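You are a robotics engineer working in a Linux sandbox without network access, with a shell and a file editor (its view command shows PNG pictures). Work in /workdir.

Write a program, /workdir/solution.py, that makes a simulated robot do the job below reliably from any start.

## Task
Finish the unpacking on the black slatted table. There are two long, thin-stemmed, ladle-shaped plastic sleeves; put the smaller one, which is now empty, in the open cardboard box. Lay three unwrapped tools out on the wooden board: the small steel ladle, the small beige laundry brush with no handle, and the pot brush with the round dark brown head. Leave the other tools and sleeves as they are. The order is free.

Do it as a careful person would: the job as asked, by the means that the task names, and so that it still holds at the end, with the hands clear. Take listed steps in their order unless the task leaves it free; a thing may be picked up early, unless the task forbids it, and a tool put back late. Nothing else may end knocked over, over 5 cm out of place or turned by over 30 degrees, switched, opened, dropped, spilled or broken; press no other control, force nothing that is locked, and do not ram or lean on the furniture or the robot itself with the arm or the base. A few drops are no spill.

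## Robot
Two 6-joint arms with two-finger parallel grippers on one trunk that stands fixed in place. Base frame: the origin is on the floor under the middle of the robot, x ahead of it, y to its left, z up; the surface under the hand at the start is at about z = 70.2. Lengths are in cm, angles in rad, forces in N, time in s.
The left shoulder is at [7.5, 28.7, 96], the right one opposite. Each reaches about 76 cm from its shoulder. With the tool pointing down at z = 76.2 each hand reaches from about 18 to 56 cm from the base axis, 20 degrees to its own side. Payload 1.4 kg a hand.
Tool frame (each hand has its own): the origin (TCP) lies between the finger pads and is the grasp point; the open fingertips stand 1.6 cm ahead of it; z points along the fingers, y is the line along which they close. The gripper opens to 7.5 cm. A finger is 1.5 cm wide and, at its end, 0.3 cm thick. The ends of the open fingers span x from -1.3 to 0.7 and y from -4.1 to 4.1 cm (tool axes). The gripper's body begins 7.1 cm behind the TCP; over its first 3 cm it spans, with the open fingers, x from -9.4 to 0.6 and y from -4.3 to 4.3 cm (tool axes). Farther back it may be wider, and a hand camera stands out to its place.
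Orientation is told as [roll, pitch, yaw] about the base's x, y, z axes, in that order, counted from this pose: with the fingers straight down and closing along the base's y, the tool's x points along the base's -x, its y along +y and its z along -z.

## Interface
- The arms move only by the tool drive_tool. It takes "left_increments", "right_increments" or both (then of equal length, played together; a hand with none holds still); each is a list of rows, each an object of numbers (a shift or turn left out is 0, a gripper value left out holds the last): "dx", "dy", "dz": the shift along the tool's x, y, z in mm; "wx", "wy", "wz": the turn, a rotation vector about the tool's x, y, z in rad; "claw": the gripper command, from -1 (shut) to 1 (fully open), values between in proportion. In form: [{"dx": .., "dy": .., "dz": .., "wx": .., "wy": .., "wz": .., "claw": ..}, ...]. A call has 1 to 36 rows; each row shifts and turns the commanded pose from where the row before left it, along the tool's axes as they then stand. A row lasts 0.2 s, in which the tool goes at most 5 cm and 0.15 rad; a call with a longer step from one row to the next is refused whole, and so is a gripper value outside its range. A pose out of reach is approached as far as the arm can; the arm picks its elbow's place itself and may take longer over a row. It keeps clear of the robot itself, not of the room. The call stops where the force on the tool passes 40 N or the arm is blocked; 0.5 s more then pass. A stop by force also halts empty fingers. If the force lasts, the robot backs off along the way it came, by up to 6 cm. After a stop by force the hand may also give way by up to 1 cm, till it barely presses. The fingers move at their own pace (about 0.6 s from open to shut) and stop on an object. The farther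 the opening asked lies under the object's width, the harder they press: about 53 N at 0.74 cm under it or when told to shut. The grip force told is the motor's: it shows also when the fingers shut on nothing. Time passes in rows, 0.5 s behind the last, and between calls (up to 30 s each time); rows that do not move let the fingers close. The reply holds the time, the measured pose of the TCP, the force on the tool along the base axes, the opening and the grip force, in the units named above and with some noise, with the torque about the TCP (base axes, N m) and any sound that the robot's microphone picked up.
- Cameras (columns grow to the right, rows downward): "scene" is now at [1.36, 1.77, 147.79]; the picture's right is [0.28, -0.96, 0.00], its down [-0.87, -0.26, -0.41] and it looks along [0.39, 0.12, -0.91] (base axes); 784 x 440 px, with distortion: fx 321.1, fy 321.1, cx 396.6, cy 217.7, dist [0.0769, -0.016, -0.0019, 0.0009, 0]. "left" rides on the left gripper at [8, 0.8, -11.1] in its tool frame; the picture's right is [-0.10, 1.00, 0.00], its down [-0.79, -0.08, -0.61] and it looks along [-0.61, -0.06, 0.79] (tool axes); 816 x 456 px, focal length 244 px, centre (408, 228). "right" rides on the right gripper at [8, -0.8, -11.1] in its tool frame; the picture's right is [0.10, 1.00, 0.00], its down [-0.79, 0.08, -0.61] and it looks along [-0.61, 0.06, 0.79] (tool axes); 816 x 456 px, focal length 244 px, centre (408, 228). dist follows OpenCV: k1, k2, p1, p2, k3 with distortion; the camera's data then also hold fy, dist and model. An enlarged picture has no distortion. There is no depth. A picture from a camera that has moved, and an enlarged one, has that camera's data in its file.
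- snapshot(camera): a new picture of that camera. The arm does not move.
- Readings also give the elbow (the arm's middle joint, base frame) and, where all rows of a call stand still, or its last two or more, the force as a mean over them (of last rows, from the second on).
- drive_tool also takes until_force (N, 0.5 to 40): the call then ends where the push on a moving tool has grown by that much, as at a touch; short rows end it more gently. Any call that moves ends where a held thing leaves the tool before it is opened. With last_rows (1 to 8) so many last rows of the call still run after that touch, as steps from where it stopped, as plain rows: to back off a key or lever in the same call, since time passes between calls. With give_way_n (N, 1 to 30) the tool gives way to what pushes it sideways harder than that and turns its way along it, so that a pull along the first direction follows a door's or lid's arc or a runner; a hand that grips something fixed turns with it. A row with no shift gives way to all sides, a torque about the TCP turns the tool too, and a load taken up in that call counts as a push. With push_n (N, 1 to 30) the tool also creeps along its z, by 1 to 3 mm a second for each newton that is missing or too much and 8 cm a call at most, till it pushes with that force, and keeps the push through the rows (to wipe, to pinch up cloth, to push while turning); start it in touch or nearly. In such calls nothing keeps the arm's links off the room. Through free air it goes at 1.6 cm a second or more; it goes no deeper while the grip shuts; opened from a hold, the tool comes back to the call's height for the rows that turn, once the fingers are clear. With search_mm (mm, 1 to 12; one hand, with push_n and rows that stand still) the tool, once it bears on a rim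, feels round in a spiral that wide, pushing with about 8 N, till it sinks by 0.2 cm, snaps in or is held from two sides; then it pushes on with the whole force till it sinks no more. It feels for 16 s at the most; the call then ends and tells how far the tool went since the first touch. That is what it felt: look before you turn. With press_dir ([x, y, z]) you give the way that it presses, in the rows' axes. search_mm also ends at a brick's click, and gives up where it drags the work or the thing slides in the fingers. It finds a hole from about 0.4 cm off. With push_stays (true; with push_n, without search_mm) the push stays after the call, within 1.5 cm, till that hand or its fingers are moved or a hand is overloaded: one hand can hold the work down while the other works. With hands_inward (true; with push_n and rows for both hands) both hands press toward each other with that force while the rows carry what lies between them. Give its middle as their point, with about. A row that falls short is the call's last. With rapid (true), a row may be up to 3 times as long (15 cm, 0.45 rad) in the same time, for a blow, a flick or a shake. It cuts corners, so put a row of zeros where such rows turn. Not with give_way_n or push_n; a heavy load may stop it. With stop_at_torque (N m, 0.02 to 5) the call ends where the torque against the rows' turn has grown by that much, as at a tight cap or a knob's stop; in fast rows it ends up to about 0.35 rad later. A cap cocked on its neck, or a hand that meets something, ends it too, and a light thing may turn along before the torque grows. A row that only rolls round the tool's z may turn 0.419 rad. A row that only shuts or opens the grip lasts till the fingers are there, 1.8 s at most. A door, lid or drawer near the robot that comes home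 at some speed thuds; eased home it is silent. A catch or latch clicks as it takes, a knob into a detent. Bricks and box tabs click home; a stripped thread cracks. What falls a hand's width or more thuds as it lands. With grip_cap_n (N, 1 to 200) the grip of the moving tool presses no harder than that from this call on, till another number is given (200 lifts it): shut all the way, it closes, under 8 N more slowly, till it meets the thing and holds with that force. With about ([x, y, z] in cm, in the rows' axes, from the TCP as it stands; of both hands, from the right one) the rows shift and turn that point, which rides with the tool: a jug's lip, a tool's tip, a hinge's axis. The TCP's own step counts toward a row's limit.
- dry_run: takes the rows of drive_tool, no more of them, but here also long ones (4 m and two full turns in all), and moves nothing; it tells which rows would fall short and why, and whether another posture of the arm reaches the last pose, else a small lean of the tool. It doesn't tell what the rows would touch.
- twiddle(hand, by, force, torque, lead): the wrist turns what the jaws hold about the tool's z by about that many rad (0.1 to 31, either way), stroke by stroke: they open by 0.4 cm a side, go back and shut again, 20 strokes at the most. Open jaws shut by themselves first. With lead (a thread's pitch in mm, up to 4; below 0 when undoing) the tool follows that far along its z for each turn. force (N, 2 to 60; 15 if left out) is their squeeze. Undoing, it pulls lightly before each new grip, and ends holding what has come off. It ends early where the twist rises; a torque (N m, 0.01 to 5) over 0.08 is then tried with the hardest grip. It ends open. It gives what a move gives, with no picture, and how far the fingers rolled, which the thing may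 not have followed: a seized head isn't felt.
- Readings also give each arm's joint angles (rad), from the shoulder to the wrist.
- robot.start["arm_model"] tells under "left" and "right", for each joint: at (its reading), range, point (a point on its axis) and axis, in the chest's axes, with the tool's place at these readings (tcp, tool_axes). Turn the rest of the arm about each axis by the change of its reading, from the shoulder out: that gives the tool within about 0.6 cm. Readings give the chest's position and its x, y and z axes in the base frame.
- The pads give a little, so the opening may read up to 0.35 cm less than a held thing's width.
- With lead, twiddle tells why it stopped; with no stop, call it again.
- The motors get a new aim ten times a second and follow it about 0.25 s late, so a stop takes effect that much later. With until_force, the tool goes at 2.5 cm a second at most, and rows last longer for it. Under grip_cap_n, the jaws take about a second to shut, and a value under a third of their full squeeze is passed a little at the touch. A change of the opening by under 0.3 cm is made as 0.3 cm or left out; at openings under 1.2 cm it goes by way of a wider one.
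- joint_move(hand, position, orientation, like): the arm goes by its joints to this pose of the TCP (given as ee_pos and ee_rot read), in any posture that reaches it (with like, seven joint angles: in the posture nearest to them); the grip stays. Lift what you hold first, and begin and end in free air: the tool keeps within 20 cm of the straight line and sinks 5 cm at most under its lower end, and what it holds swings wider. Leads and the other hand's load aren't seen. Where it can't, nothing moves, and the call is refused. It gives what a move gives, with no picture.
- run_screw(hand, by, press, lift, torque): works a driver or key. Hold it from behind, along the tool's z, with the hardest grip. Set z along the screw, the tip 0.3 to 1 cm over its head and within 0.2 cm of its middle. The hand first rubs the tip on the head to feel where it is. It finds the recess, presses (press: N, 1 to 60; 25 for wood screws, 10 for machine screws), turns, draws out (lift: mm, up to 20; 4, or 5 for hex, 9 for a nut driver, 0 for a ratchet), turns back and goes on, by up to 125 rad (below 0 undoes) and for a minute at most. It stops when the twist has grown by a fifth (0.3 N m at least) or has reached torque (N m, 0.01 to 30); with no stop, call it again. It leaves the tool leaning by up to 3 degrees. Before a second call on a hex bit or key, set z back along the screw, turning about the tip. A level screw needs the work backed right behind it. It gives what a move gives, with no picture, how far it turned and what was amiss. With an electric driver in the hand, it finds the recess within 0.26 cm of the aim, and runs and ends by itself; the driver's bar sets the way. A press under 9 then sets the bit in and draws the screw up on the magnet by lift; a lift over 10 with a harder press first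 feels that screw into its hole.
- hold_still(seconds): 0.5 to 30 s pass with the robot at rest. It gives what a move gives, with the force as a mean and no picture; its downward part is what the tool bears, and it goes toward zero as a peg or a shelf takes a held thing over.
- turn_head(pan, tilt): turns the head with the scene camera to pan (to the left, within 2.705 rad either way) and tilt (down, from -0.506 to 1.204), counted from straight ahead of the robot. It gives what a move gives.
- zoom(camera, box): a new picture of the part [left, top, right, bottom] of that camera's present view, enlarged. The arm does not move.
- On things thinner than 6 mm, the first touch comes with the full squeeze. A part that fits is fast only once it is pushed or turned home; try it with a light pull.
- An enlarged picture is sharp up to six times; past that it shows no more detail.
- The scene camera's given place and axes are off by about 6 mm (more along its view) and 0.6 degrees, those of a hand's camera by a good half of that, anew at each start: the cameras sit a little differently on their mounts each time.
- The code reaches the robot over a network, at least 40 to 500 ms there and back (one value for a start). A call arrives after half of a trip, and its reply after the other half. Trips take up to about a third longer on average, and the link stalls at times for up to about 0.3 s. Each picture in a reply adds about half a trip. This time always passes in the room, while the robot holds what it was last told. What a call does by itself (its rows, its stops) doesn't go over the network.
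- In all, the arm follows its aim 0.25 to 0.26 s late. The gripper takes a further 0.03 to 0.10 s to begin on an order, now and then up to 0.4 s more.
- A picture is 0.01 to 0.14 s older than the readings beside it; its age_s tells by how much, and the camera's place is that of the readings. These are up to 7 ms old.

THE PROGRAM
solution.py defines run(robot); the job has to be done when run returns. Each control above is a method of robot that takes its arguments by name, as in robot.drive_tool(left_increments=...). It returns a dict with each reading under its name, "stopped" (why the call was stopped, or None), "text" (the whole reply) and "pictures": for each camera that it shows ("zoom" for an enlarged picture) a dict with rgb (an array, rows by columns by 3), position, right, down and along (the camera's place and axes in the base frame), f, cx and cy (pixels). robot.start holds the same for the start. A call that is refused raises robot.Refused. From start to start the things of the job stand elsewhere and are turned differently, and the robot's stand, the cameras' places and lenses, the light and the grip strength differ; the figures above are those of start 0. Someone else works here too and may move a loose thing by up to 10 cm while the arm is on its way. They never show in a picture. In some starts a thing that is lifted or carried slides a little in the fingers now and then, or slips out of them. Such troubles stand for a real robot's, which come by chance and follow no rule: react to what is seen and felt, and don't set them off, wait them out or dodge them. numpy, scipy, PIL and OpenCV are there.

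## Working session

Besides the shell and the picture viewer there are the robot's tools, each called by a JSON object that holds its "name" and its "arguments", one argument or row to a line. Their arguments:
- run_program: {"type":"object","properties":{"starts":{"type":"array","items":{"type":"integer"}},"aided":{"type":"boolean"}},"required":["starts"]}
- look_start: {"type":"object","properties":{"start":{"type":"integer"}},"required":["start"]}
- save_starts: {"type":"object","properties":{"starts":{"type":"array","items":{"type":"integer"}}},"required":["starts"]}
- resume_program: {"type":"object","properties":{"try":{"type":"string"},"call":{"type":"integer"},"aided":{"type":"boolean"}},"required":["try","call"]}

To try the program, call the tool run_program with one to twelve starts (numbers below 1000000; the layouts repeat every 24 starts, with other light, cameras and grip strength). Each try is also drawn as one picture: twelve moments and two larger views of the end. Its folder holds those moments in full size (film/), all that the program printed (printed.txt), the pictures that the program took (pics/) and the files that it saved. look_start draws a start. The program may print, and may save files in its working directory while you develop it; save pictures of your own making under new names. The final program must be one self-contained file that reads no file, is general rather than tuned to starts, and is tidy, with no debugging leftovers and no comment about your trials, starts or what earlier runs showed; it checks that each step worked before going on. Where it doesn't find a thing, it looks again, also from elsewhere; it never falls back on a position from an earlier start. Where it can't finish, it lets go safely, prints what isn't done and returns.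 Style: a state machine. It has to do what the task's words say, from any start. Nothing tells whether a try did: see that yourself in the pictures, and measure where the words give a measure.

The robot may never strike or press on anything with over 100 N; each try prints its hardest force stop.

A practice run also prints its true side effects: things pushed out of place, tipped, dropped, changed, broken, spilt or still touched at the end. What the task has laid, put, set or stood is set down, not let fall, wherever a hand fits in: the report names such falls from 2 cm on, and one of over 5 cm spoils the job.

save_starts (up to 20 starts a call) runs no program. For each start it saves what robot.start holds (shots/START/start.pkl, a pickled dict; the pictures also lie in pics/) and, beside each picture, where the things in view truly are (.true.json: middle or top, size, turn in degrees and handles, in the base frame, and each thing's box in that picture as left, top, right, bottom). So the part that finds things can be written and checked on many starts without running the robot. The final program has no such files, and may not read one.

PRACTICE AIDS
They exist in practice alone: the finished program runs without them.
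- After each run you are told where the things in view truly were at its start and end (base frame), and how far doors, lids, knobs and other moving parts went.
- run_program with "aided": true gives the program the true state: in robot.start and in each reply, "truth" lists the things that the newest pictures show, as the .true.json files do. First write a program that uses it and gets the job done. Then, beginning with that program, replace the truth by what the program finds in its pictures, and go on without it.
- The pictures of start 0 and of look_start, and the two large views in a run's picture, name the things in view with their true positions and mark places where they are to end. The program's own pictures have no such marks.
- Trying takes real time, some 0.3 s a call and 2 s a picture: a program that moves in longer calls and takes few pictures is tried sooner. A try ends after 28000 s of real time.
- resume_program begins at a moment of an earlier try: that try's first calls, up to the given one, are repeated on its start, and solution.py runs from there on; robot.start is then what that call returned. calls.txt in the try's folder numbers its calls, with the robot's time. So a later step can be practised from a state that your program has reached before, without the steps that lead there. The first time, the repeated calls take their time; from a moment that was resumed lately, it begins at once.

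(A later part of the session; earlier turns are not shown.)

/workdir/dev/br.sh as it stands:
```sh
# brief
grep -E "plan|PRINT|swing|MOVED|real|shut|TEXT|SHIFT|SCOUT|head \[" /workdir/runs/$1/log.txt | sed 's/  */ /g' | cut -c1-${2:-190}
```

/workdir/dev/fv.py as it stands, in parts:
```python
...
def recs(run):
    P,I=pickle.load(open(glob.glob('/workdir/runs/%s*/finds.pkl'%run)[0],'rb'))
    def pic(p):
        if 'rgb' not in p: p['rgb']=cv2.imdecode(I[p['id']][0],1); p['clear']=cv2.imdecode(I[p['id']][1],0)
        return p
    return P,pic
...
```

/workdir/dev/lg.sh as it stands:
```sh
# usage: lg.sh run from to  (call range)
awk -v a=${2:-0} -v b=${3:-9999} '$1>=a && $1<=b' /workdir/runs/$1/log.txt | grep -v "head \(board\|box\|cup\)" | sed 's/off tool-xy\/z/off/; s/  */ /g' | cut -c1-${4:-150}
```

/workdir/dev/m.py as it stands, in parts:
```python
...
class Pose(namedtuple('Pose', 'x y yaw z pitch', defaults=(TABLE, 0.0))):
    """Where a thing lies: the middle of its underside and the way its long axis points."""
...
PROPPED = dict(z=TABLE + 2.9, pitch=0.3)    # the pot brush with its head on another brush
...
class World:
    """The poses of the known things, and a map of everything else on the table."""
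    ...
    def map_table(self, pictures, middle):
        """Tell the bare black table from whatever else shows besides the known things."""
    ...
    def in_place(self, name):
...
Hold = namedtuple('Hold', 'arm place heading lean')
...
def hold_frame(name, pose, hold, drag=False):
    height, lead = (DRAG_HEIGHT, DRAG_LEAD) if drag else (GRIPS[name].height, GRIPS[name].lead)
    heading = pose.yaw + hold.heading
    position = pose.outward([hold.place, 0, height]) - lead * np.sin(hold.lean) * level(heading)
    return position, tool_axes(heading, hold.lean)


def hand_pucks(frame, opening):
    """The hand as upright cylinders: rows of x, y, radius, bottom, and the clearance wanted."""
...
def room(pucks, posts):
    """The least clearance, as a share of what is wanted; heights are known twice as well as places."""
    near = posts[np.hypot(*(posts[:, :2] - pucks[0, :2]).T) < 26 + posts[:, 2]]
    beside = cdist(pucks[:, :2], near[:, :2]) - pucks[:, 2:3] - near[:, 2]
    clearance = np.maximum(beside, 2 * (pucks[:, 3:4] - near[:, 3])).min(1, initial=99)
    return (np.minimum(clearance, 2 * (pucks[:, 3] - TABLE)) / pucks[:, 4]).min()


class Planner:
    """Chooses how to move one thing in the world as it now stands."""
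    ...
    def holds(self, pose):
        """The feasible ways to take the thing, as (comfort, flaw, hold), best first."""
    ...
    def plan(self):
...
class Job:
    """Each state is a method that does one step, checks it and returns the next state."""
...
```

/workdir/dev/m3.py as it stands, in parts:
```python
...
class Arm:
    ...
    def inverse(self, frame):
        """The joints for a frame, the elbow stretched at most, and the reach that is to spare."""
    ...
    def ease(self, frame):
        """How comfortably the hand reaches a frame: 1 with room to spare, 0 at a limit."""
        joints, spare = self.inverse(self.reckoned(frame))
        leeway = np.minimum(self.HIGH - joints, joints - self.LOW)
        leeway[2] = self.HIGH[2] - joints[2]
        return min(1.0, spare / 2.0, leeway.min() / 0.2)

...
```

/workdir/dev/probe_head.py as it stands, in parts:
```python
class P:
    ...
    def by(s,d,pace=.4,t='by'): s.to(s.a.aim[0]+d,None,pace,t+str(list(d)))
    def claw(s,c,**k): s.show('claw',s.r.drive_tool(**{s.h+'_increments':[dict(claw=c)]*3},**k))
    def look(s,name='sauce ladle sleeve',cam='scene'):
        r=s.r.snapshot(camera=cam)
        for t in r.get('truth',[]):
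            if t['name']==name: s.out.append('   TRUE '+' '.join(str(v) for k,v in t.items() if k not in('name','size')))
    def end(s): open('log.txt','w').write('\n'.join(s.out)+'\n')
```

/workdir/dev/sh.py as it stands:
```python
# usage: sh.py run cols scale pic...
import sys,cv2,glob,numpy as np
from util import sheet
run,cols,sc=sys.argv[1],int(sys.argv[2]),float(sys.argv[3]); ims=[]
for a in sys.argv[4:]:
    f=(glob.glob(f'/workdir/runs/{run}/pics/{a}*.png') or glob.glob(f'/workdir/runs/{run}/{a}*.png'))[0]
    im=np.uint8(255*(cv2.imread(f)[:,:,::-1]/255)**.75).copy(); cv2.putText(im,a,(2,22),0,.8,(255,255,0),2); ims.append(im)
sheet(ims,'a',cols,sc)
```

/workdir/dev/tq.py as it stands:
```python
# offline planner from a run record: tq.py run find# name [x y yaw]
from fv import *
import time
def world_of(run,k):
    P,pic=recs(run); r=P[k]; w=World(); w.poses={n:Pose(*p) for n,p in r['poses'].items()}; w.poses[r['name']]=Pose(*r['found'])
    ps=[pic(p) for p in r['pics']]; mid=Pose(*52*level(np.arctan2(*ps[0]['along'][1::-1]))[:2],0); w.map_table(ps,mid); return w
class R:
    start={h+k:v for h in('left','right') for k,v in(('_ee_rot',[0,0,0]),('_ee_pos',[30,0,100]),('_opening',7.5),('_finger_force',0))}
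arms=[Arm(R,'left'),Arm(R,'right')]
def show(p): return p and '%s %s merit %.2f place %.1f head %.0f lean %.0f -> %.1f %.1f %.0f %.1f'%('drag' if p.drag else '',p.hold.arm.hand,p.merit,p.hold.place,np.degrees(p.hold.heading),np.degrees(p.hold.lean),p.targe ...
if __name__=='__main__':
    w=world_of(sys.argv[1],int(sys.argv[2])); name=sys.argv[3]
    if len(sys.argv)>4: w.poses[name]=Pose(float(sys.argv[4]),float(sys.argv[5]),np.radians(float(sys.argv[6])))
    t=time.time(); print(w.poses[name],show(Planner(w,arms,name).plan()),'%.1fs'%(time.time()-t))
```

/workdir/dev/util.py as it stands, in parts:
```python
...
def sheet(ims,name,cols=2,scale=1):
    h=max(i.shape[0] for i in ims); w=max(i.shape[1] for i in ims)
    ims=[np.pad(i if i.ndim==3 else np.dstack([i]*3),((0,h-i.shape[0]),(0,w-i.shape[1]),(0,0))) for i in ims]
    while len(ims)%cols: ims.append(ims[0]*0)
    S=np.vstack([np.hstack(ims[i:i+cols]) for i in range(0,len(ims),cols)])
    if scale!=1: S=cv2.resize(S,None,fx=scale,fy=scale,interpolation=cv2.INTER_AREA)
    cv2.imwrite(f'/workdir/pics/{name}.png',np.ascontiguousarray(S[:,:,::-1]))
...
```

```bash
cd /workdir/dev && sh lg.sh 041_start26 102 146; grep -n "" ../runs/041_start26/calls.txt | sed -n 110,122p | cut -c1-260
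```

```text
102 189.6 find#39 head sleeve [0.74] [54.9 -2.8 5.0 70.2] err [-0.2 0.7 1.5]
102 189.6 find#40 head ladle [0.57] [34.4 -21.9 -174.0 72.4] err [0.1 0.5 0.0]
102 189.6 find#41 head laundry brush [0.84] [33.1 -27.7 -19.2 72.4] err [0.3 0.3 6.8]
102 189.6 find#42 head pot brush [0.67] [73.0 28.2 16.0 73.1] err [-0.1 1.0 0.0]
102 189.6 CHOOSE
102 189.6 plan sleeve right merit 0.53 place -2.0 head 0 lean 20 -> [29.9 20.2 76.3 70.8] cpu 0.1
102 189.6 APPROACH
104 202.1 ALIGN
105 203.2 settle [52.9 -2.9 78.2] off [-0.12 -0.12 -0.32] rot [0.0 0.3 0.0] lag [0.1 -0.1 0.6]
106 203.2 find#43 hand sleeve [0.79] [55.3 -2.8 4.0 70.2] err [0.2 0.6 0.5]
109 206.7 settle [53.3 -2.9 75.6] off [0.14 0.05 -0.02] rot [0.1 -0.2 0.1] lag [0.1 0.2 0.6]
110 206.7 find#44 hand sleeve [0.77] [55.3 -3.1 4.0 70.2] err [0.2 0.4 0.5]
113 210.0 settle [53.3 -3.2 75.6] off [-0.11 -0.10 -0.11] rot [0.2 0.3 -0.0] lag [-0.5 -0.1 -0.9]
113 210.0 GRASP
116 215.0 settle [53.3 -3.2 72.2] off [-0.09 0.10 0.15] rot [-0.0 0.1 0.0] lag [0.2 0.4 0.9]
117 216.8 PRINT Interrupted in grasp: stopped in row 3 (right hand): the held thing left the tool; the commanded pose is now the measured one
117 216.8 RECOVER
119 219.7 SURVEY
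125 227.0 find#48 head sleeve [0.46, 0.5] None 
125 227.0 find#49 head ladle [0.57] [34.4 -21.9 -174.0 72.4] err [0.1 0.5 0.0]
125 227.0 find#50 head laundry brush [0.84] [33.1 -27.7 -19.2 72.4] err [0.3 0.3 6.8]
125 227.0 find#51 head pot brush [0.69] [73.0 28.2 16.0 73.1] err [-0.1 1.0 0.0]
125 227.0 CHOOSE
125 227.0 SCOUT
128 235.9 find#52 hand sleeve [0.21] None 
130 240.7 find#53 hand sleeve [0.23] None 
132 245.2 find#54 hand sleeve [0.42] None 
134 249.3 find#55 hand sleeve [0.24] None 
138 258.8 find#56 hand sleeve [0.34] None 
140 263.3 find#57 hand sleeve [0.23] None 
142 267.9 find#58 hand sleeve [0.32] None 
144 271.8 find#59 hand sleeve [0.3] None 
145 279.5 CHOOSE
145 279.5 SCOUT
110:110 206.8 s snapshot
111:111 207.9 s drive_tool
112:112 209.2 s drive_tool
113:113 210.0 s drive_tool
114:114 211.9 s drive_tool
115:115 213.8 s drive_tool
116:116 215.0 s drive_tool
117:117 216.8 s drive_tool
118:118 217.8 s drive_tool
119:119 219.7 s drive_tool
120:120 227.0 s drive_tool
121:121 227.2 s snapshot
122:122 227.3 s zoom
```

```bash
cd /workdir/dev && python3 fv.py 041_start26 39 48 44 && cp ../pics/a.png ../pics/b.png; python3 fv.py 041_start37 9 20 31; ls ../runs/041_start26/pics | grep -v json | sed -n 60,100p | tr '\n' ' '
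```

```text
187_right.png 189_right.png 191_right.png 196_left.png 198_left.png 200_left.png 202_left.png 207_right.png 209_right.png 211_right.png 213_right.png 219_left.png 223_left.png 234_left.png 246_scene.png 247_zoom.png 248_zoom.png 249_zoom.png 250_zoom.png 254_right.png 259_right.png 270_right.png 271_scene.png 274_scene.png 278_scene.png 279_zoom.png 280_zoom.png 281_zoom.png 282_zoom.png 
```

View /workdir/pics/b.png

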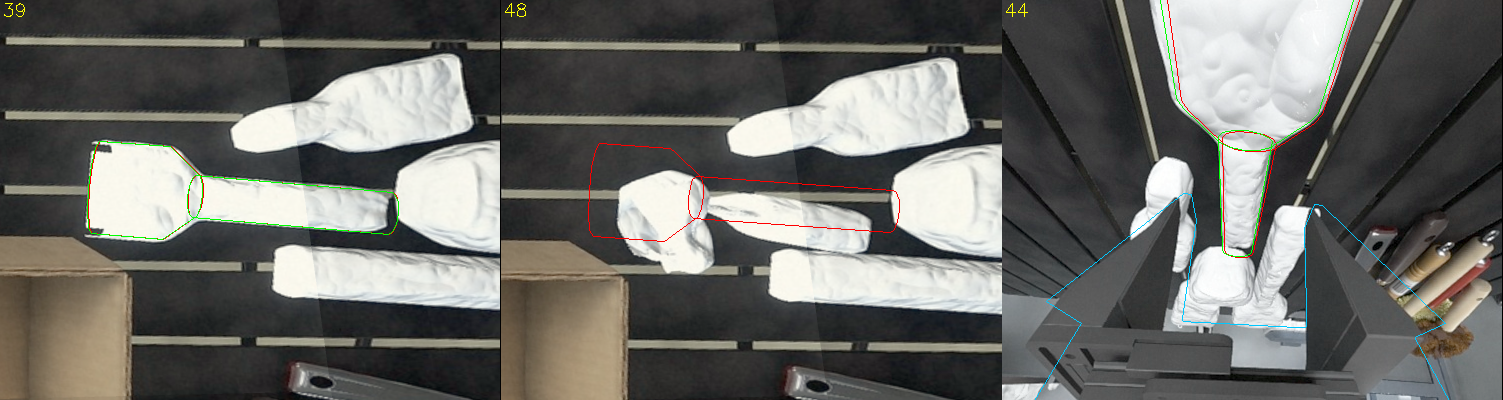

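View /workdir/pics/a.png

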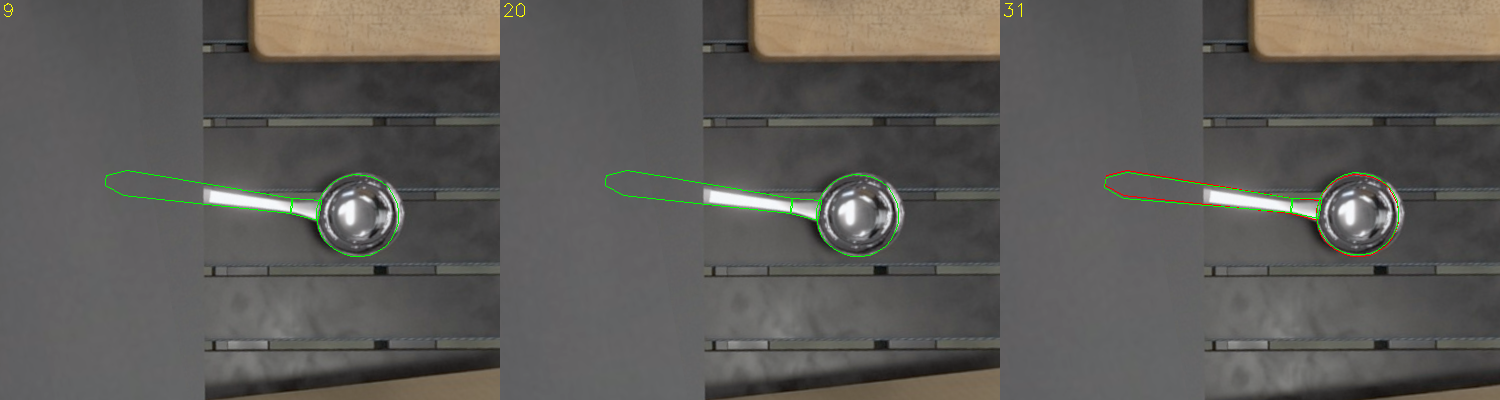

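```bash
cd /workdir/dev && cat > t9.py <<'E'
from tq import *
w=world_of(sys.argv[1],int(sys.argv[2])); name=sys.argv[3]
pl=Planner(w,arms,name); pose=w.poses[name]; print(pose)
out=[]
for arm,place,flip,lean in product(arms,(3.2,2.2,0.5),(0,np.pi),np.radians(np.arange(-40,55,5))):
    h=Hold(arm,place,flip,lean); f=hold_frame(name,pose,h); e=arm.ease(f); P=hand_pucks(f,pl.grip.opening)
    rs=[room(P[k:k+1],pl.posts) for k in range(len(P))]
    out.append((min(e,min(rs)),arm.hand,place,round(np.degrees(flip)),round(np.degrees(lean)),round(e,2),round(min(rs),2),int(np.argmin(rs)),np.round(arm.inverse(f)[0],2)))
for o in sorted(out,key=lambda o:-o[0])[:14]: print(*o[1:])
print(len(pl.holds(pose)), show(pl.plan()))
E
python3 t9.py 041_start37 20 ladle; sh lg.sh 034_start13 0 200 | grep -E "plan ladle|head ladle"
```

```text
Pose(x=np.float64(22.92756360374962), y=np.float64(-9.431982639281495), yaw=np.float64(0.15735987755982972), z=70.2, pitch=0.0)
left 3.2 0 0 1.0 -0.09 0 [-1.    1.    1.39  0.75  0.   -1.16]
right 3.2 0 0 1.0 -0.09 0 [0.73 0.66 2.11 0.38 0.   0.57]
left 3.2 0 -5 1.0 -0.17 0 [-0.97  1.05  1.32  0.81 -0.08 -1.13]
right 3.2 0 -5 1.0 -0.17 0 [0.7  0.71 2.02 0.48 0.05 0.55]
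left 3.2 0 5 1.0 -0.18 20 [-1.03  0.97  1.44  0.7   0.08 -1.19]
right 3.2 0 5 1.0 -0.18 20 [ 0.75  0.61  2.19  0.27 -0.05  0.59]
left 3.2 0 -10 1.0 -0.26 0 [-0.95  1.09  1.25  0.88 -0.16 -1.1 ]
right 3.2 0 -10 1.0 -0.26 0 [0.68 0.77 1.93 0.59 0.09 0.52]
left 3.2 0 -15 1.0 -0.33 0 [-0.92  1.15  1.17  0.95 -0.23 -1.06]
right 3.2 0 -15 1.0 -0.33 0 [0.67 0.84 1.84 0.69 0.13 0.49]
left 2.2 0 -5 1.0 -0.33 0 [-0.99  1.03  1.35  0.79 -0.08 -1.15]
right 2.2 0 -5 1.0 -0.33 0 [0.72 0.69 2.06 0.46 0.05 0.56]
left 3.2 180 30 -0.35 -0.35 3 [-1.    1.07  1.26  1.04 -0.48  2.04]
left 3.2 180 25 -0.1 -0.38 3 [-1.03  1.03  1.33  0.96 -0.4   1.99]
0 None
 21 35.1 find#9 head ladle [0.66] [23.2 -9.6 9.0 70.2] err [-0.1 -0.3 0.0]
 42 97.2 find#18 head ladle [0.66] [23.2 -9.6 9.0 70.2] err [-0.1 -0.3 0.0]
 70 138.0 find#27 head ladle [0.66] [23.2 -9.6 9.0 70.2] err [-0.1 -0.3 0.0]
 86 165.5 find#36 head ladle [0.66] [23.2 -9.6 9.0 70.2] err [-0.1 -0.3 0.0]
112 212.7 find#45 head ladle [0.66] [23.2 -9.6 9.0 70.2] err [-0.1 -0.3 0.0]
136 255.8 find#56 head ladle [0.66] [23.2 -9.6 9.0 70.2] err [-0.1 -0.3 0.0]
136 255.8 plan ladle right merit 0.84 place 2.2 head 0 lean -20 -> [36.0 -23.1 -6.2 72.4] cpu 0.3
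165 303.9 find#67 head ladle [0.55] [37.3 -23.2 -6.2 72.4] err [0.3 0.0 0.8]
```

```bash
cd /workdir/dev && cat > t10.py <<'E'
from tq import *
from util import sheet
ims=[]
for a in sys.argv[1:]:
    run,k=a.split(':'); w=world_of(run,int(k)); v=w.table
    im=np.uint8(255*(np.clip(v.rgb,0,255)/255)**.7); im=cv2.resize(im,None,fx=2.5,fy=2.5)
    for c in w.clutter: cv2.circle(im,tuple(np.round((c[:2]-v.low)/v.cell*2.5).astype(int).tolist()),1,(255,0,0),-1)
    value=v.rgb.max(-1); print(a,np.percentile(value[v.seen>0],[5,20,35,50]))
    ims.append(im[75:675,75:600].copy())
sheet(ims,'a',3)
E
python3 t10.py 041_start37:20 041_start26:39 041_start15:9
```

```text
041_start37:20 [17.38 24.05 30.17 57.45]
041_start26:39 [10.6  16.03 23.53 50.17]
041_start15:9 [18.85 25.85 34.13 63.67]
```

View /workdir/pics/a.png

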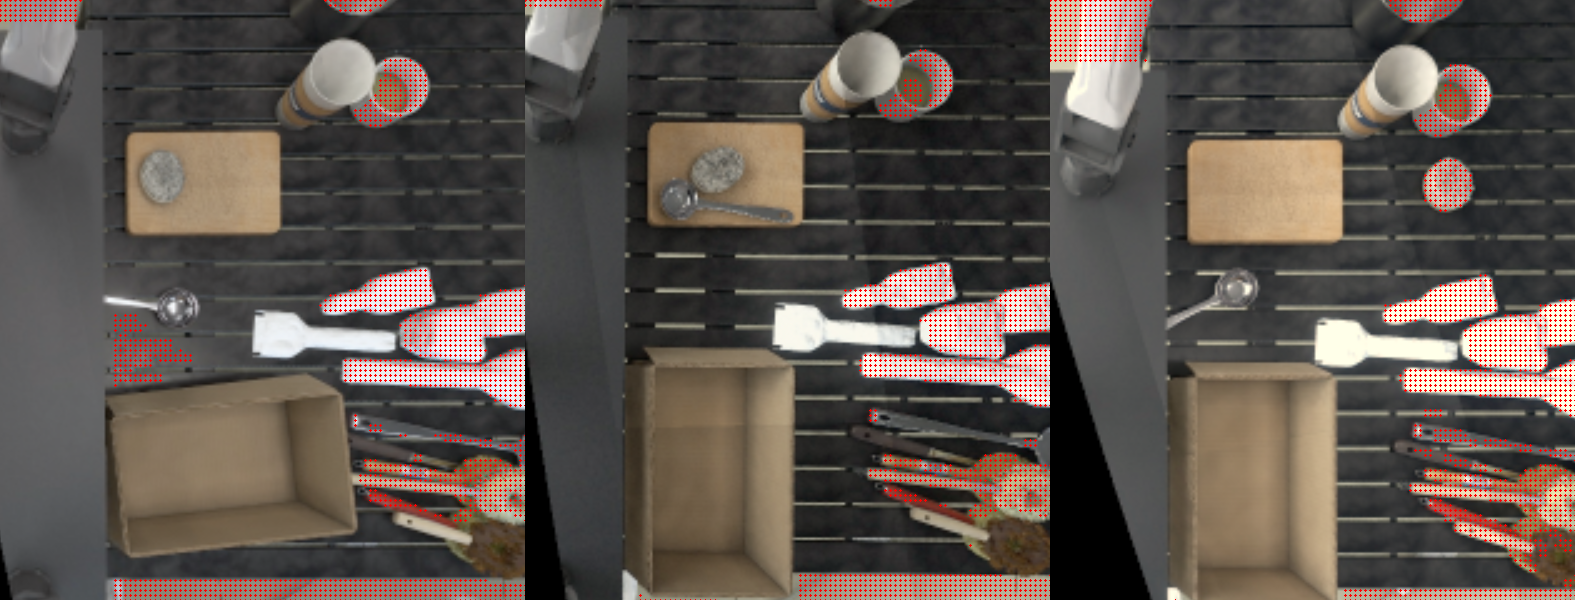

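```bash
cd /workdir/dev && cat probe_head.py; echo ------; cat pa.py; echo ------; cat pb.py; ls ../runs/041_start26/film
```

```text
class P:
    def __init__(s,robot,hand='right'):
        s.r=robot; s.h=hand; s.a=Arm(robot,hand); s.a.shift=np.zeros(3); s.out=[]; s.T={}; s.show('start',robot.start)
    def show(s,t,r):
        a=s.a; a.note(r); j,sp=a.inverse(a.read); q=np.array(r[s.h+'_joint angles'])[[0,1,3,4,5,6]]; q[4]=np.pi/2-q[4]
        s.out.append(' '.join(map(str,(r['time'],t,np.round(a.read[0],1),'off',np.round(a.read[0]-a.aim[0],1),'F',r[s.h+'_force'],'lag',np.round((a.inverse(a.aim)[0]-q)*1000).astype(int),'sp %.1f'%sp,'op',a.opening,r[s.h+'_finger_force'],(r['stopped'] or '')[:17]))))
        if r['stopped']: a.aim=a.read
    def to(s,p,R=None,pace=1.5,t='to'):
        a=s.a; R=a.aim[1] if R is None else R; p=np.array(p,float); w=turn_between(a.aim[1],R); n=min(36,int(max(np.linalg.norm(p-a.aim[0]),30*np.linalg.norm(w))/pace)+1); rows=[]; p0,R0=a.aim
        for k in range(1,n+1):
            g=p0+(p-p0)*k/n,R0@turn(w*k/n)
            rows.append(dict(zip(('dx','dy','dz','wx','wy','wz'),map(float,[*a.aim[1].T@(g[0]-a.aim[0])*10,*turn_between(a.aim[1],g[1])])))); a.aim=g
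        s.show(t,s.r.drive_tool(**{s.h+'_increments':rows}))
    def by(s,d,pace=.4,t='by'): s.to(s.a.aim[0]+d,None,pace,t+str(list(d)))
    def claw(s,c,**k): s.show('claw',s.r.drive_tool(**{s.h+'_increments':[dict(claw=c)]*3},**k))
    def look(s,name='sauce ladle sleeve',cam='scene'):
        r=s.r.snapshot(camera=cam)
        for t in r.get('truth',[]):
            if t['name']==name: s.out.append('   TRUE '+' '.join(str(v) for k,v in t.items() if k not in('name','size')))
    def end(s): open('log.txt','w').write('\n'.join(s.out)+'\n')
------

import time
def true(p):
    for t in p.r.snapshot(camera='right').get('truth',[]):
        if t['name']=='sauce ladle sleeve': return t
    for t in p.r.snapshot(camera='scene').get('truth',[]):
        if t['name']=='sauce ladle sleeve': return t
def attempt(p,home,w,cap=200,wiggle=True):
    p.out.append('-- width %s cap %s'%(w,cap))
    p.claw(w/3.75-1,grip_cap_n=cap); t0=time.time()
    p.to(home+[-1,0,7],pace=1.0); dt=time.time()-t0; t=true(p); p.out.append('   real %.1f TRUE %s'%(dt,t and (t['centre'],[c[2] for c in t['corners']])))
    ok=t and t['centre'][2]>75
    if ok and wiggle:
        t0=time.time(); p.to(home+[-12,0,18],pace=1.5); p.to(home+[-12,-12,18],pace=2); p.to(home+[-1,0,7],pace=1.5); dt=time.time()-t0; t=true(p); p.out.append('   wiggled real %.1f TRUE %s'%(dt,t and (t['centre'],[c[2] for c in t['corners']])))
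    if not ok: p.claw(3/3.75-1)
    p.to(home,pace=.8)
    return ok
------
def run(robot):
    p=P(robot)
    try:
        home=p.a.aim[0].copy()
        for k,w in enumerate((.2,.2,.2,.2,.1,.1,.1,.2)):
            t=time.time(); p.out.append('-- w %s'%w)
            p.to(home,pace=.5)
            p.claw(w/3.75-1,grip_cap_n=200); t=time.time()
            p.by([-3,-3,4],pace=1.2); p.out.append('real %.0f'%(time.time()-t)); p.look(cam='right')
            p.to(home+[0,0,.3],pace=.5)
            p.claw(0.2)
    finally: p.end()
00_0s.png
01_25s.png
02_77s.png
03_98s.png
04_117s.png
05_140s.png
06_182s.png
07_227s.png
08_272s.png
09_348s.png
10_479s.png
11_495s.png
```

{"name": "save_starts", "arguments": {
  "starts": [100,101,102,103,104,105,106,107,108,109,110,111,113,114,115,116,117,118,119,120]
}}

```text
shots/100: start.pkl, pics/000_scene.true.json, pics/000_right.true.json, pics/000_left.true.json
shots/101: start.pkl, pics/000_scene.true.json, pics/000_right.true.json, pics/000_left.true.json
shots/102: start.pkl, pics/000_scene.true.json, pics/000_right.true.json, pics/000_left.true.json
shots/103: start.pkl, pics/000_scene.true.json, pics/000_right.true.json, pics/000_left.true.json
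shots/104: start.pkl, pics/000_scene.true.json, pics/000_right.true.json, pics/000_left.true.json
shots/105: start.pkl, pics/000_scene.true.json, pics/000_right.true.json, pics/000_left.true.json
shots/106: start.pkl, pics/000_scene.true.json, pics/000_right.true.json, pics/000_left.true.json
shots/107: start.pkl, pics/000_scene.true.json, pics/000_right.true.json, pics/000_left.true.json
shots/108: start.pkl, pics/000_scene.true.json, pics/000_right.true.json, pics/000_left.true.json
shots/109: start.pkl, pics/000_scene.true.json, pics/000_right.true.json, pics/000_left.true.json
shots/110: start.pkl, pics/000_scene.true.json, pics/000_right.true.json, pics/000_left.true.json
shots/111: start.pkl, pics/000_scene.true.json, pics/000_right.true.json, pics/000_left.true.json
shots/113: start.pkl, pics/000_scene.true.json, pics/000_right.true.json, pics/000_left.true.json
shots/114: start.pkl, pics/000_scene.true.json, pics/000_right.true.json, pics/000_left.true.json
shots/115: start.pkl, pics/000_scene.true.json, pics/000_right.true.json, pics/000_left.true.json
shots/116: start.pkl, pics/000_scene.true.json, pics/000_right.true.json, pics/000_left.true.json
shots/117: start.pkl, pics/000_scene.true.json, pics/000_right.true.json, pics/000_left.true.json
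shots/118: start.pkl, pics/000_scene.true.json, pics/000_right.true.json, pics/000_left.true.json
shots/119: start.pkl, pics/000_scene.true.json, pics/000_right.true.json, pics/000_left.true.json
shots/120: start.pkl, pics/000_scene.true.json, pics/000_right.true.json, pics/000_left.true.json
```

```bash
cd /workdir/dev && cat > pc.py <<'E'

def run(robot):
    p=P(robot)
    try:
        p.look(cam='right')
        r=robot.drive_tool(right_increments=[{'claw':.19/3.75-1}]*3,grip_cap_n=200); p.show('pinch',r); p.out.append(r['text'][:900])
        p.look(cam='right'); p.look()
        p.show('hold',robot.hold_still(seconds=1.0)); p.look(cam='right')
        p.claw(4.6/3.75-1); p.look(cam='right')
        p.by([0,0,4],pace=.8); p.look(cam='right')
        p.by([0,0,8],pace=2); p.look(cam='right')
    finally: p.end()
E
cat m1.py m2.py m3.py probe_head.py pc.py > ../solution.py
python3 - <<'E'
import cv2,numpy as np
from util import sheet
ims=[]
for s in list(range(100,112))+list(range(113,121)):
    im=cv2.imread(f'/workdir/shots/{s}/pics/000_scene.png')[:,:,::-1].copy(); cv2.putText(im,str(s),(2,28),0,1,(255,255,0),2); ims.append(im)
sheet(ims,'a',4,.5)
E
```

```text
(no output)
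```

{"name": "resume_program", "arguments": {
  "try": "041_start26",
  "call": 116,
  "aided": true
}}

```text
start 26: the program ran to its end; ended at 224 s after 12 calls; force stops 0; side effects: none; picture: runs/044_start26/film.png
truly, at the start (base frame, cm): sauce ladle sleeve middle [54.9, -3.5, 70.9]; dispatch carton middle [29.7, 16.8, 76.7], turned -90.0 degrees; sauce ladle middle [29.5, -14.2, 70.8], turned 180.0 degrees; wooden board middle [35.0, -28.0, 71.3], turned 0.0 degrees; laundry brush middle [57.7, -28.2, 71.4], turned -120.0 degrees; coir pot brush middle [72.7, 27.1, 74.6], turned 16.0 degrees; paper cup middle [50.5, -40.0, 75.8], turned -90.0 degrees
truly, at the end (base frame, cm): sauce ladle sleeve middle [54.5, -2.0, 71.6]; dispatch carton middle [29.7, 16.8, 76.7], turned -90.0 degrees; sauce ladle middle [34.3, -22.4, 73.0], turned -174.0 degrees; wooden board middle [35.0, -28.0, 71.3], turned 0.0 degrees; laundry brush middle [32.8, -28.0, 73.6], turned 154.0 degrees; coir pot brush middle [72.7, 27.1, 74.6], turned 16.0 degrees; flat brush sleeve middle [62.8, -10.0, 71.0]; laundry brush sleeve middle [72.3, -3.9, 71.8]; ladle sleeve middle [74.9, 2.7, 71.1]; skimmer middle [74.2, 17.1, 71.3], turned 15.0 degrees; nylon pot brush middle [69.8, 19.8, 73.9], turned 4.0 degrees; sisal pot brush middle [70.8, 18.4, 71.9], turned 9.0 degrees; wok turner middle [77.0, 12.9, 71.1], turned 10.0 degrees; paper cup middle [50.5, -40.0, 75.8], turned -90.0 degrees; shoe brush sleeve middle [87.8, -7.7, 71.4]; red-handled pot brush middle [70.6, 25.1, 71.6], turned 21.0 degrees
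```

View /workdir/pics/a.png

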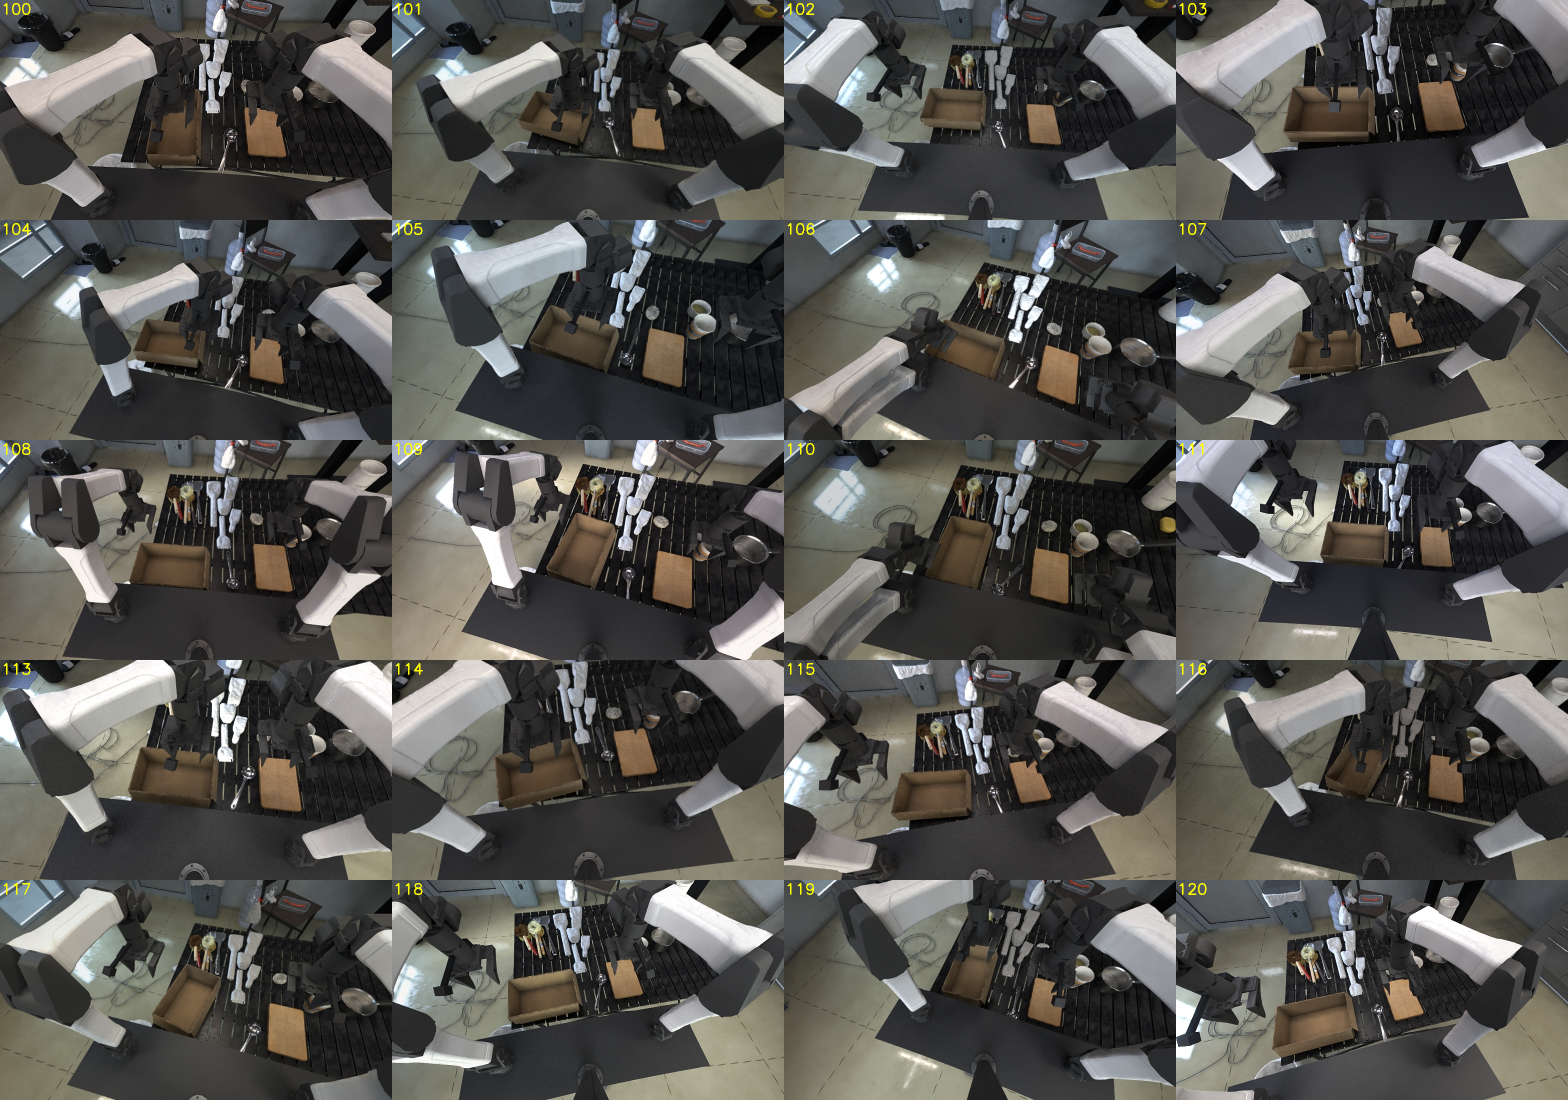

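```bash
cd /workdir/dev && cut -c1-400 ../runs/044_start26/log.txt; ls ../runs/044_start26/pics | grep png | tr '\n' ' '; python3 sh.py 044_start26 3 .62 $(ls ../runs/044_start26/pics | grep png | tail -7 | sed 's/.png//')
```

```text
215.0 start [53.  -3.2 72.9] off [0. 0. 0.] F [-0.4, -0.6, 2.5] lag [ 0  0  1  0 -1 -1] sp 2.9 op 4.58 0.1 
   TRUE [54.9, -3.5, 70.9] [[66.5, -3.9, 70.4], [66.4, -1.6, 70.4], [43.5, -0.6, 71.3], [44.0, -7.8, 72.4]] 73.5
216.5 pinch [53.1 -3.3 72.8] off [ 0.1 -0.1 -0. ] F [-1.3, 0.7, 1.8] lag [ 2 -2  1  0 -1  1] sp 2.9 op 0.21 2.5 stopped in row 3 
time: 216.5
left_ee_pos: [17.28, 58.71, 101.11]
left_ee_rot: [0.005, -0.339, 1.197]
left_force: [-0.7, 0.0, 0.9]
left_mean force: [-0.14, -0.48, 0.04]
left_moment: [0.01, 0.01, 0.01]
left_opening: 4.99
left_finger_force: 0.0
left_joint angles: [-1.194, -0.003, 0.0, 1.702, 1.103, 1.576, 0.003]
left_elbow: [6.69, 31.8, 122.41]
right_ee_pos: [53.08, -3.29, 72.84]
right_ee_rot: [0.003, -0.341, 0.009]
right_force: [-1.3, 0.7, 1.8]
right_mean force: [-0.54, 0.02, 1.34]
right_moment: [-0.03, 0.02, 0.0]
right_opening: 0.21
right_finger_force: 2.5
right_joint angles: [0.529, 1.22, 0.0, 0.916, 0.707, 1.735, 0.494]
right_elbow: [29.1, -16.52, 105.09]
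right joints allow a turn about the tool's z of: [1.571, -2.618]
chest position: [0.01, 0.01, 96.0]
chest axes: [[1.0, 0.0, 0.0], [0.0, 1.0, 0.0], [0.0, 0.0, 1.0]]
head pan, tilt: [-0.138, 1.002]
stopped in row 3 (right hand): the held thing left the t
   TRUE [55.3, -2.5, 71.8] [[65.8, -2.0, 70.5], [65.4, 0.1, 71.6], [45.8, -1.5, 73.9], [45.1, -4.5, 74.7]] 75.9
   TRUE [55.3, -2.5, 71.8] [[65.8, -1.9, 70.5], [65.4, 0.1, 71.6], [45.8, -1.5, 73.8], [45.1, -4.6, 74.7]] 75.9
218.5 hold [53.1 -3.3 72.9] off [-0.  0.  0.] F [-0.4, -1.0, -1.0] lag [-1  0  1 -2  0 -2] sp 2.9 op 0.21 2.1 
   TRUE [55.3, -2.5, 71.8] [[65.8, -1.9, 70.5], [65.4, 0.1, 71.5], [45.8, -1.5, 73.9], [45.1, -4.5, 74.7]] 75.9
220.2 claw [53.1 -3.3 72.9] off [-0.  0.  0.] F [1.5, 0.9, 0.4] lag [-1  0  1 -2  0 -2] sp 2.9 op 4.65 0.0 
   TRUE [54.8, -1.9, 71.7] [[65.6, -2.4, 70.3], [65.3, -0.1, 70.4], [44.9, -0.6, 73.3], [44.6, -3.2, 75.1]] 76.0
222.2 by[0, 0, 4] [52.7 -3.6 75.6] off [-0.4 -0.3 -1.2] F [-0.3, 0.2, -2.8] lag [  1 -18 -10   7   0   0] sp 2.8 op 4.65 0.0 
   TRUE [54.5, -2.0, 71.6] [[65.3, -2.4, 70.3], [65.0, -0.1, 70.4], [44.5, -1.1, 73.3], [44.2, -3.9, 74.9]] 76.0
224.0 by[0, 0, 8] [52.9 -3.4 83.9] off [-0.2 -0.1 -0.9] F [2.7, 1.7, -1.8] lag [ -1 -12 -10   9   0   2] sp 1.3 op 4.65 0.1 
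   TRUE [54.5, -2.0, 71.6] [[65.2, -2.4, 70.3], [65.0, -0.1, 70.4], [44.5, -1.1, 73.3], [44.1, -3.9, 74.9]] 76.0
144_right.png 146_right.png 147_scene.png 149_right.png 151_right.png 153_right.png 155_right.png 
```

View /workdir/pics/a.png

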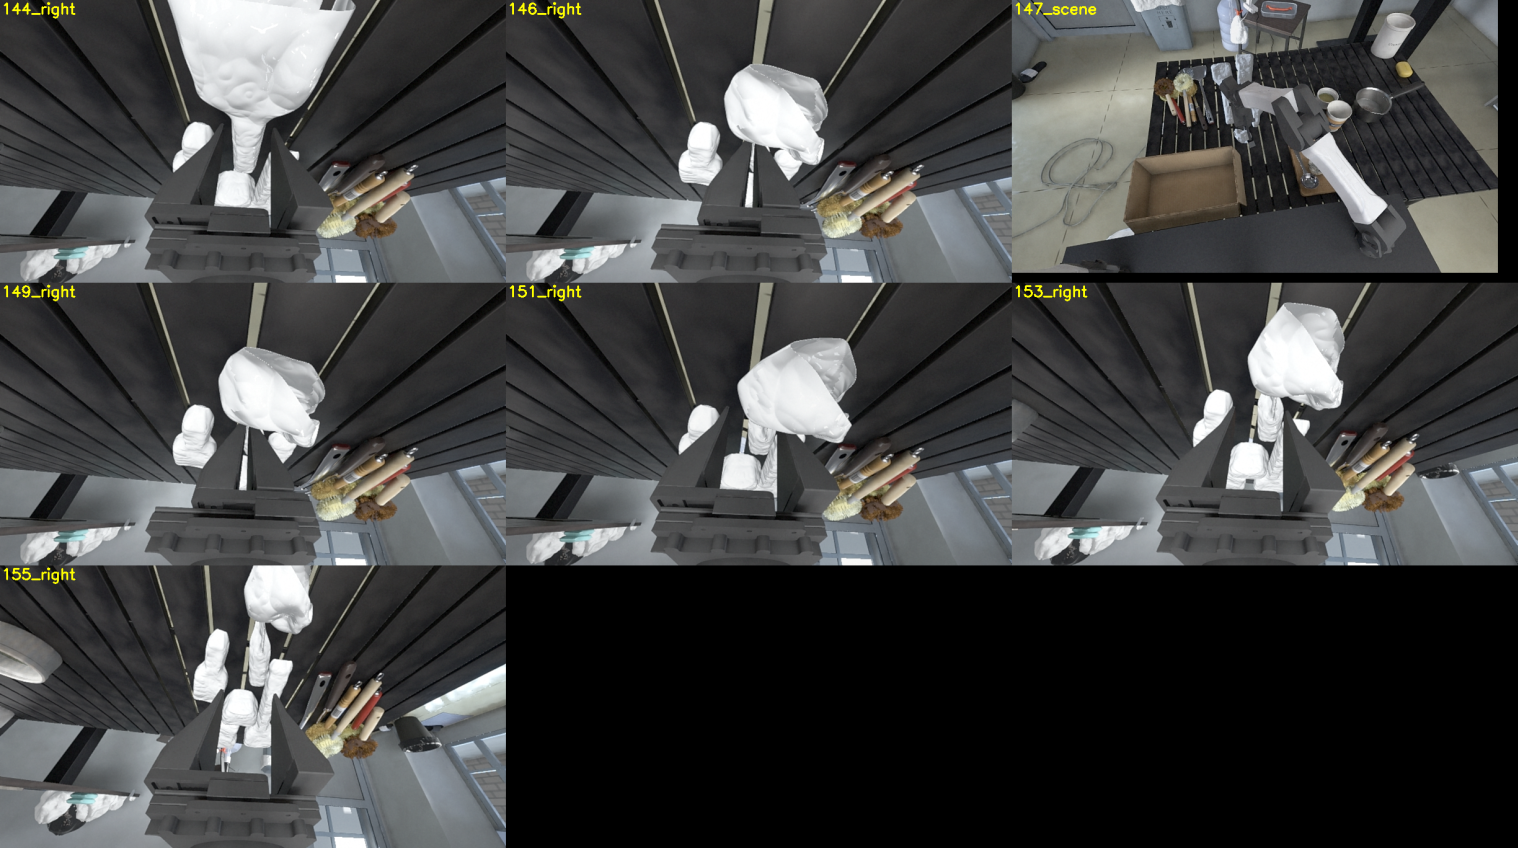

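```bash
cd /workdir/dev && for s in 15 19 21 28 29; do echo == $s; grep -B4 -A1 SHIFT ../runs/041_start$s/log.txt | sed 's/off tool-xy\/z/off/; s/  */ /g' | cut -c1-150; done; ls ../runs/*/finds.pkl | wc -l
```

```text
== 15
129 255.4 settle [31.4 11.4 87.7] off [0.06 -0.15 0.23] rot [0.2 -0.1 -0.2] lag [0.1 -0.2 -0.3]
131 261.1 settle [31.4 11.4 74.7] off [-0.12 0.29 -0.34] rot [-0.4 0.0 -0.2] lag [-0.0 -0.1 0.6]
135 265.0 settle [31.4 11.4 72.4] off [0.09 0.09 0.50] rot [0.0 -0.3 0.2] lag [-0.4 0.1 2.2]
137 266.3 moved#47 box stays 0.72 [0.72] err [1.1 0.1 -0.2]
138 268.4 SHIFT dispatch carton [1.7 0.8 0.0] [31.45, 11.74, 73.1] [17.1, 59.0, 101.22]
139 270.5 SURVEY
== 19
135 255.6 settle [32.8 17.2 87.8] off [-0.30 0.05 0.10] rot [-0.0 0.1 -0.0] lag [-0.1 -0.2 0.6]
137 261.8 settle [32.8 17.2 74.8] off [-0.43 0.10 -0.89] rot [-0.2 1.1 0.1] lag [-0.0 -0.0 0.0]
141 265.7 settle [32.8 17.2 72.5] off [0.11 -0.06 0.39] rot [-0.1 0.1 0.0] lag [0.2 0.3 1.9]
143 266.9 moved#50 box stays 0.56 [0.56] err [0.5 -0.4 -0.1]
144 270.0 SHIFT dispatch carton [1.2 -0.3 0.0] [32.48, 17.53, 72.97] [17.21, 58.74, 101.04]
145 271.9 SURVEY
--
160 302.8 fit#59 [74.2 22.8 16.4 73.7 17.1] err [1.1 0.6 0.4]
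163 306.3 settle [70.5 21.7 77.8] off [0.15 -0.15 0.09] rot [0.4 -0.1 -0.2] lag [0.2 -0.3 0.8]
163 306.3 GRASP
166 310.0 settle [70.5 21.7 74.4] off [-0.06 0.10 -0.04] rot [-0.0 0.2 0.1] lag [0.0 -0.2 1.0]
167 311.9 SHIFT red-handled pot brush [-0.2 0.8 0.0] [17.26, -58.93, 100.83] [70.68, 21.63, 74.78]
167 311.9 shut 1.8
167 311.9 CARRY
168 319.9 SHIFT red-handled pot brush [-0.2 0.3 0.0] [17.22, -58.94, 100.8] [59.0, 4.87, 95.1]
170 327.0 swing#60 [0.0 -3.5] true tilt 8
== 21
137 298.9 APPROACH
139 316.4 ALIGN
140 317.7 settle [71.0 22.1 79.8] off [0.18 0.18 0.30] rot [-0.2 -0.4 -0.1] lag [0.3 -0.2 0.9]
141 317.7 fit#56 [72.8 22.3 16.0 72.2 19.2] err [-0.3 0.1 -0.0]
142 321.2 SHIFT dispatch carton [-0.7 0.0 0.0] [17.19, -58.8, 100.83] [68.94, 21.75, 76.22]
143 322.5 SHIFT dispatch carton [-0.3 0.0 0.0] [17.19, -58.8, 100.83] [68.69, 21.42, 76.05]
144 323.8 settle [69.1 21.3 76.1] off [-0.36 -0.02 -0.45] rot [-0.2 0.7 0.4] lag [-0.2 0.2 -1.2]
--
149 328.9 fit#58 [73.4 22.0 15.7 72.0 17.0] err [0.2 -0.2 -0.3]
152 333.2 settle [69.6 20.9 76.1] off [0.00 -0.04 -0.32] rot [0.1 0.1 0.0] lag [0.1 0.1 -0.0]
152 333.2 GRASP
156 338.9 settle [69.6 20.9 72.7] off [-0.03 0.01 -0.21] rot [0.1 -0.0 -0.1] lag [0.1 0.1 0.4]
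157 341.0 SHIFT red-handled pot brush [-0.2 0.9 0.0] [17.16, -58.81, 100.82] [69.45, 21.0, 73.19]
157 341.0 shut 1.86
== 28
== 29
114 243.4 fit#46 [77.7 27.2 18.3 73.6 16.4] err [-0.5 -0.1 2.3]
115 245.0 settle [72.8 25.6 77.3] off [-0.02 0.06 -0.03] rot [-0.1 -0.1 -0.2] lag [-0.5 0.3 -1.6]
115 245.0 GRASP
121 252.3 settle [72.8 25.6 73.9] off [0.19 -0.17 0.14] rot [0.3 -0.7 -0.4] lag [0.7 -0.0 1.1]
123 255.1 SHIFT red-handled pot brush [-0.2 0.8 0.0] [17.32, -58.96, 100.97] [72.92, 25.38, 74.21]
123 255.1 shut 1.87
38
```

```bash
cd /workdir/dev && cat > t11.py <<'E'
from tq import *
P,pic=recs('041_start1')
w=World(); R_=np.radians
w.poses={'board':Pose(76.4,-36.8,R_(135)),'box':Pose(48.7,-76.2,R_(-128)),'sleeve':Pose(45,-40.1,R_(138.5)),'ladle':Pose(71.6,-58.3,R_(134)),'laundry brush':Pose(47.9,-20.4,R_(15)),'pot brush':Pose(11.2,-49.3,R_(151),**PROPPED),'cup':Pose(73.9,-17.4,0)}
ps=[pic(P[1]['pics'][0])]; w.map_table(ps,Pose(40,-35,0))
if __name__=='__main__':
  for n in Job.ORDER:
    for i in range(3):
        t=time.time(); pl=Planner(w,arms,n); p=pl.plan(); print(n,len(pl.holds(w.poses[n])),show(p),'%.1f'%(time.time()-t))
        if not p: break
        w.poses[n]=p.target
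        if w.in_place(n): break
  for n in Job.ORDER:
    if w.in_place(n): continue
    pose=w.poses[n]; pl=Planner(w,arms,n); out=[]
    for place,skew,flip,lean in product(pl.grip.places+((3.5,) if n=='ladle' else ()),(0,.2,-.2),(0,np.pi),np.radians(np.arange(-20,75,4))):
        arm=arms[1];h=Hold(arm,place,flip+skew,lean); f=hold_frame(n,pose,h); e=arm.ease(f); Pk=hand_pucks(f,pl.grip.opening); rs=[room(Pk[k:k+1],pl.posts) for k in range(len(Pk))]
        out.append((min(e,min(rs)),n,place,round(np.degrees(flip+skew)),round(np.degrees(lean)),round(e,2),round(min(rs),2),int(np.argmin(rs)),np.round(arm.inverse(f)[0],2)))
    for o in sorted(out,key=lambda o:-o[0])[:5]: print(*o[1:])
E
python3 t11.py
```

```text
laundry brush 21 drag right merit 0.93 place 0.0 head -1 lean 20 -> 50.0 -17.0 15 70.2 3.1
laundry brush 21 drag right merit 0.93 place 0.0 head 3 lean 20 -> 52.0 -13.0 15 70.2 2.6
laundry brush 28  right merit 0.39 place 0.0 head 0 lean 41 -> 68.6 -33.3 6 72.4 0.5
ladle 0 None 0.5
sleeve 8 None 72.2
pot brush 16 None 10.5
ladle 3.5 169 56 -0.25 -0.39 0 [-0.28  1.61  0.38  0.31 -0.58  0.46]
ladle 3.5 191 48 -0.08 -0.45 1 [-0.35  1.58  0.38  0.35 -0.18  0.17]
ladle 3.5 191 52 0.51 -0.51 1 [-0.35  1.48  0.63  0.13 -0.2   0.16]
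ladle 0.5 191 56 -0.29 -0.53 1 [-0.37  1.63  0.38  0.17 -0.19  0.13]
ladle 3.5 180 48 -0.52 -0.56 1 [-0.32  1.58  0.38  0.4  -0.35  0.33]
sleeve -0.8 191 0 1.0 1.07 4 [-0.29  1.    1.39  0.74  0.    0.24]
sleeve -0.8 191 4 1.0 1.11 4 [-0.28  0.94  1.51  0.62 -0.02  0.24]
sleeve -0.8 191 8 1.0 1.13 4 [-0.27  0.89  1.61  0.51 -0.03  0.25]
sleeve -0.8 191 12 1.0 1.09 2 [-0.27  0.84  1.71  0.39 -0.05  0.25]
sleeve -0.8 191 16 1.0 1.03 2 [-0.26  0.8   1.8   0.27 -0.07  0.25]
pot brush -3.5 180 -20 1.0 1.79 3 [-0.99  0.72  2.07  0.66 -0.16 -0.45]
pot brush -3.5 180 -16 1.0 1.74 3 [-1.    0.66  2.14  0.59 -0.13 -0.48]
pot brush -3.5 180 -12 1.0 1.68 3 [-1.02  0.61  2.21  0.51 -0.1  -0.5 ]
pot brush -3.5 180 -8 1.0 1.63 3 [-1.04  0.56  2.27  0.44 -0.07 -0.53]
pot brush -3.5 180 -4 1.0 1.59 3 [-1.06  0.51  2.33  0.36 -0.04 -0.55]
```

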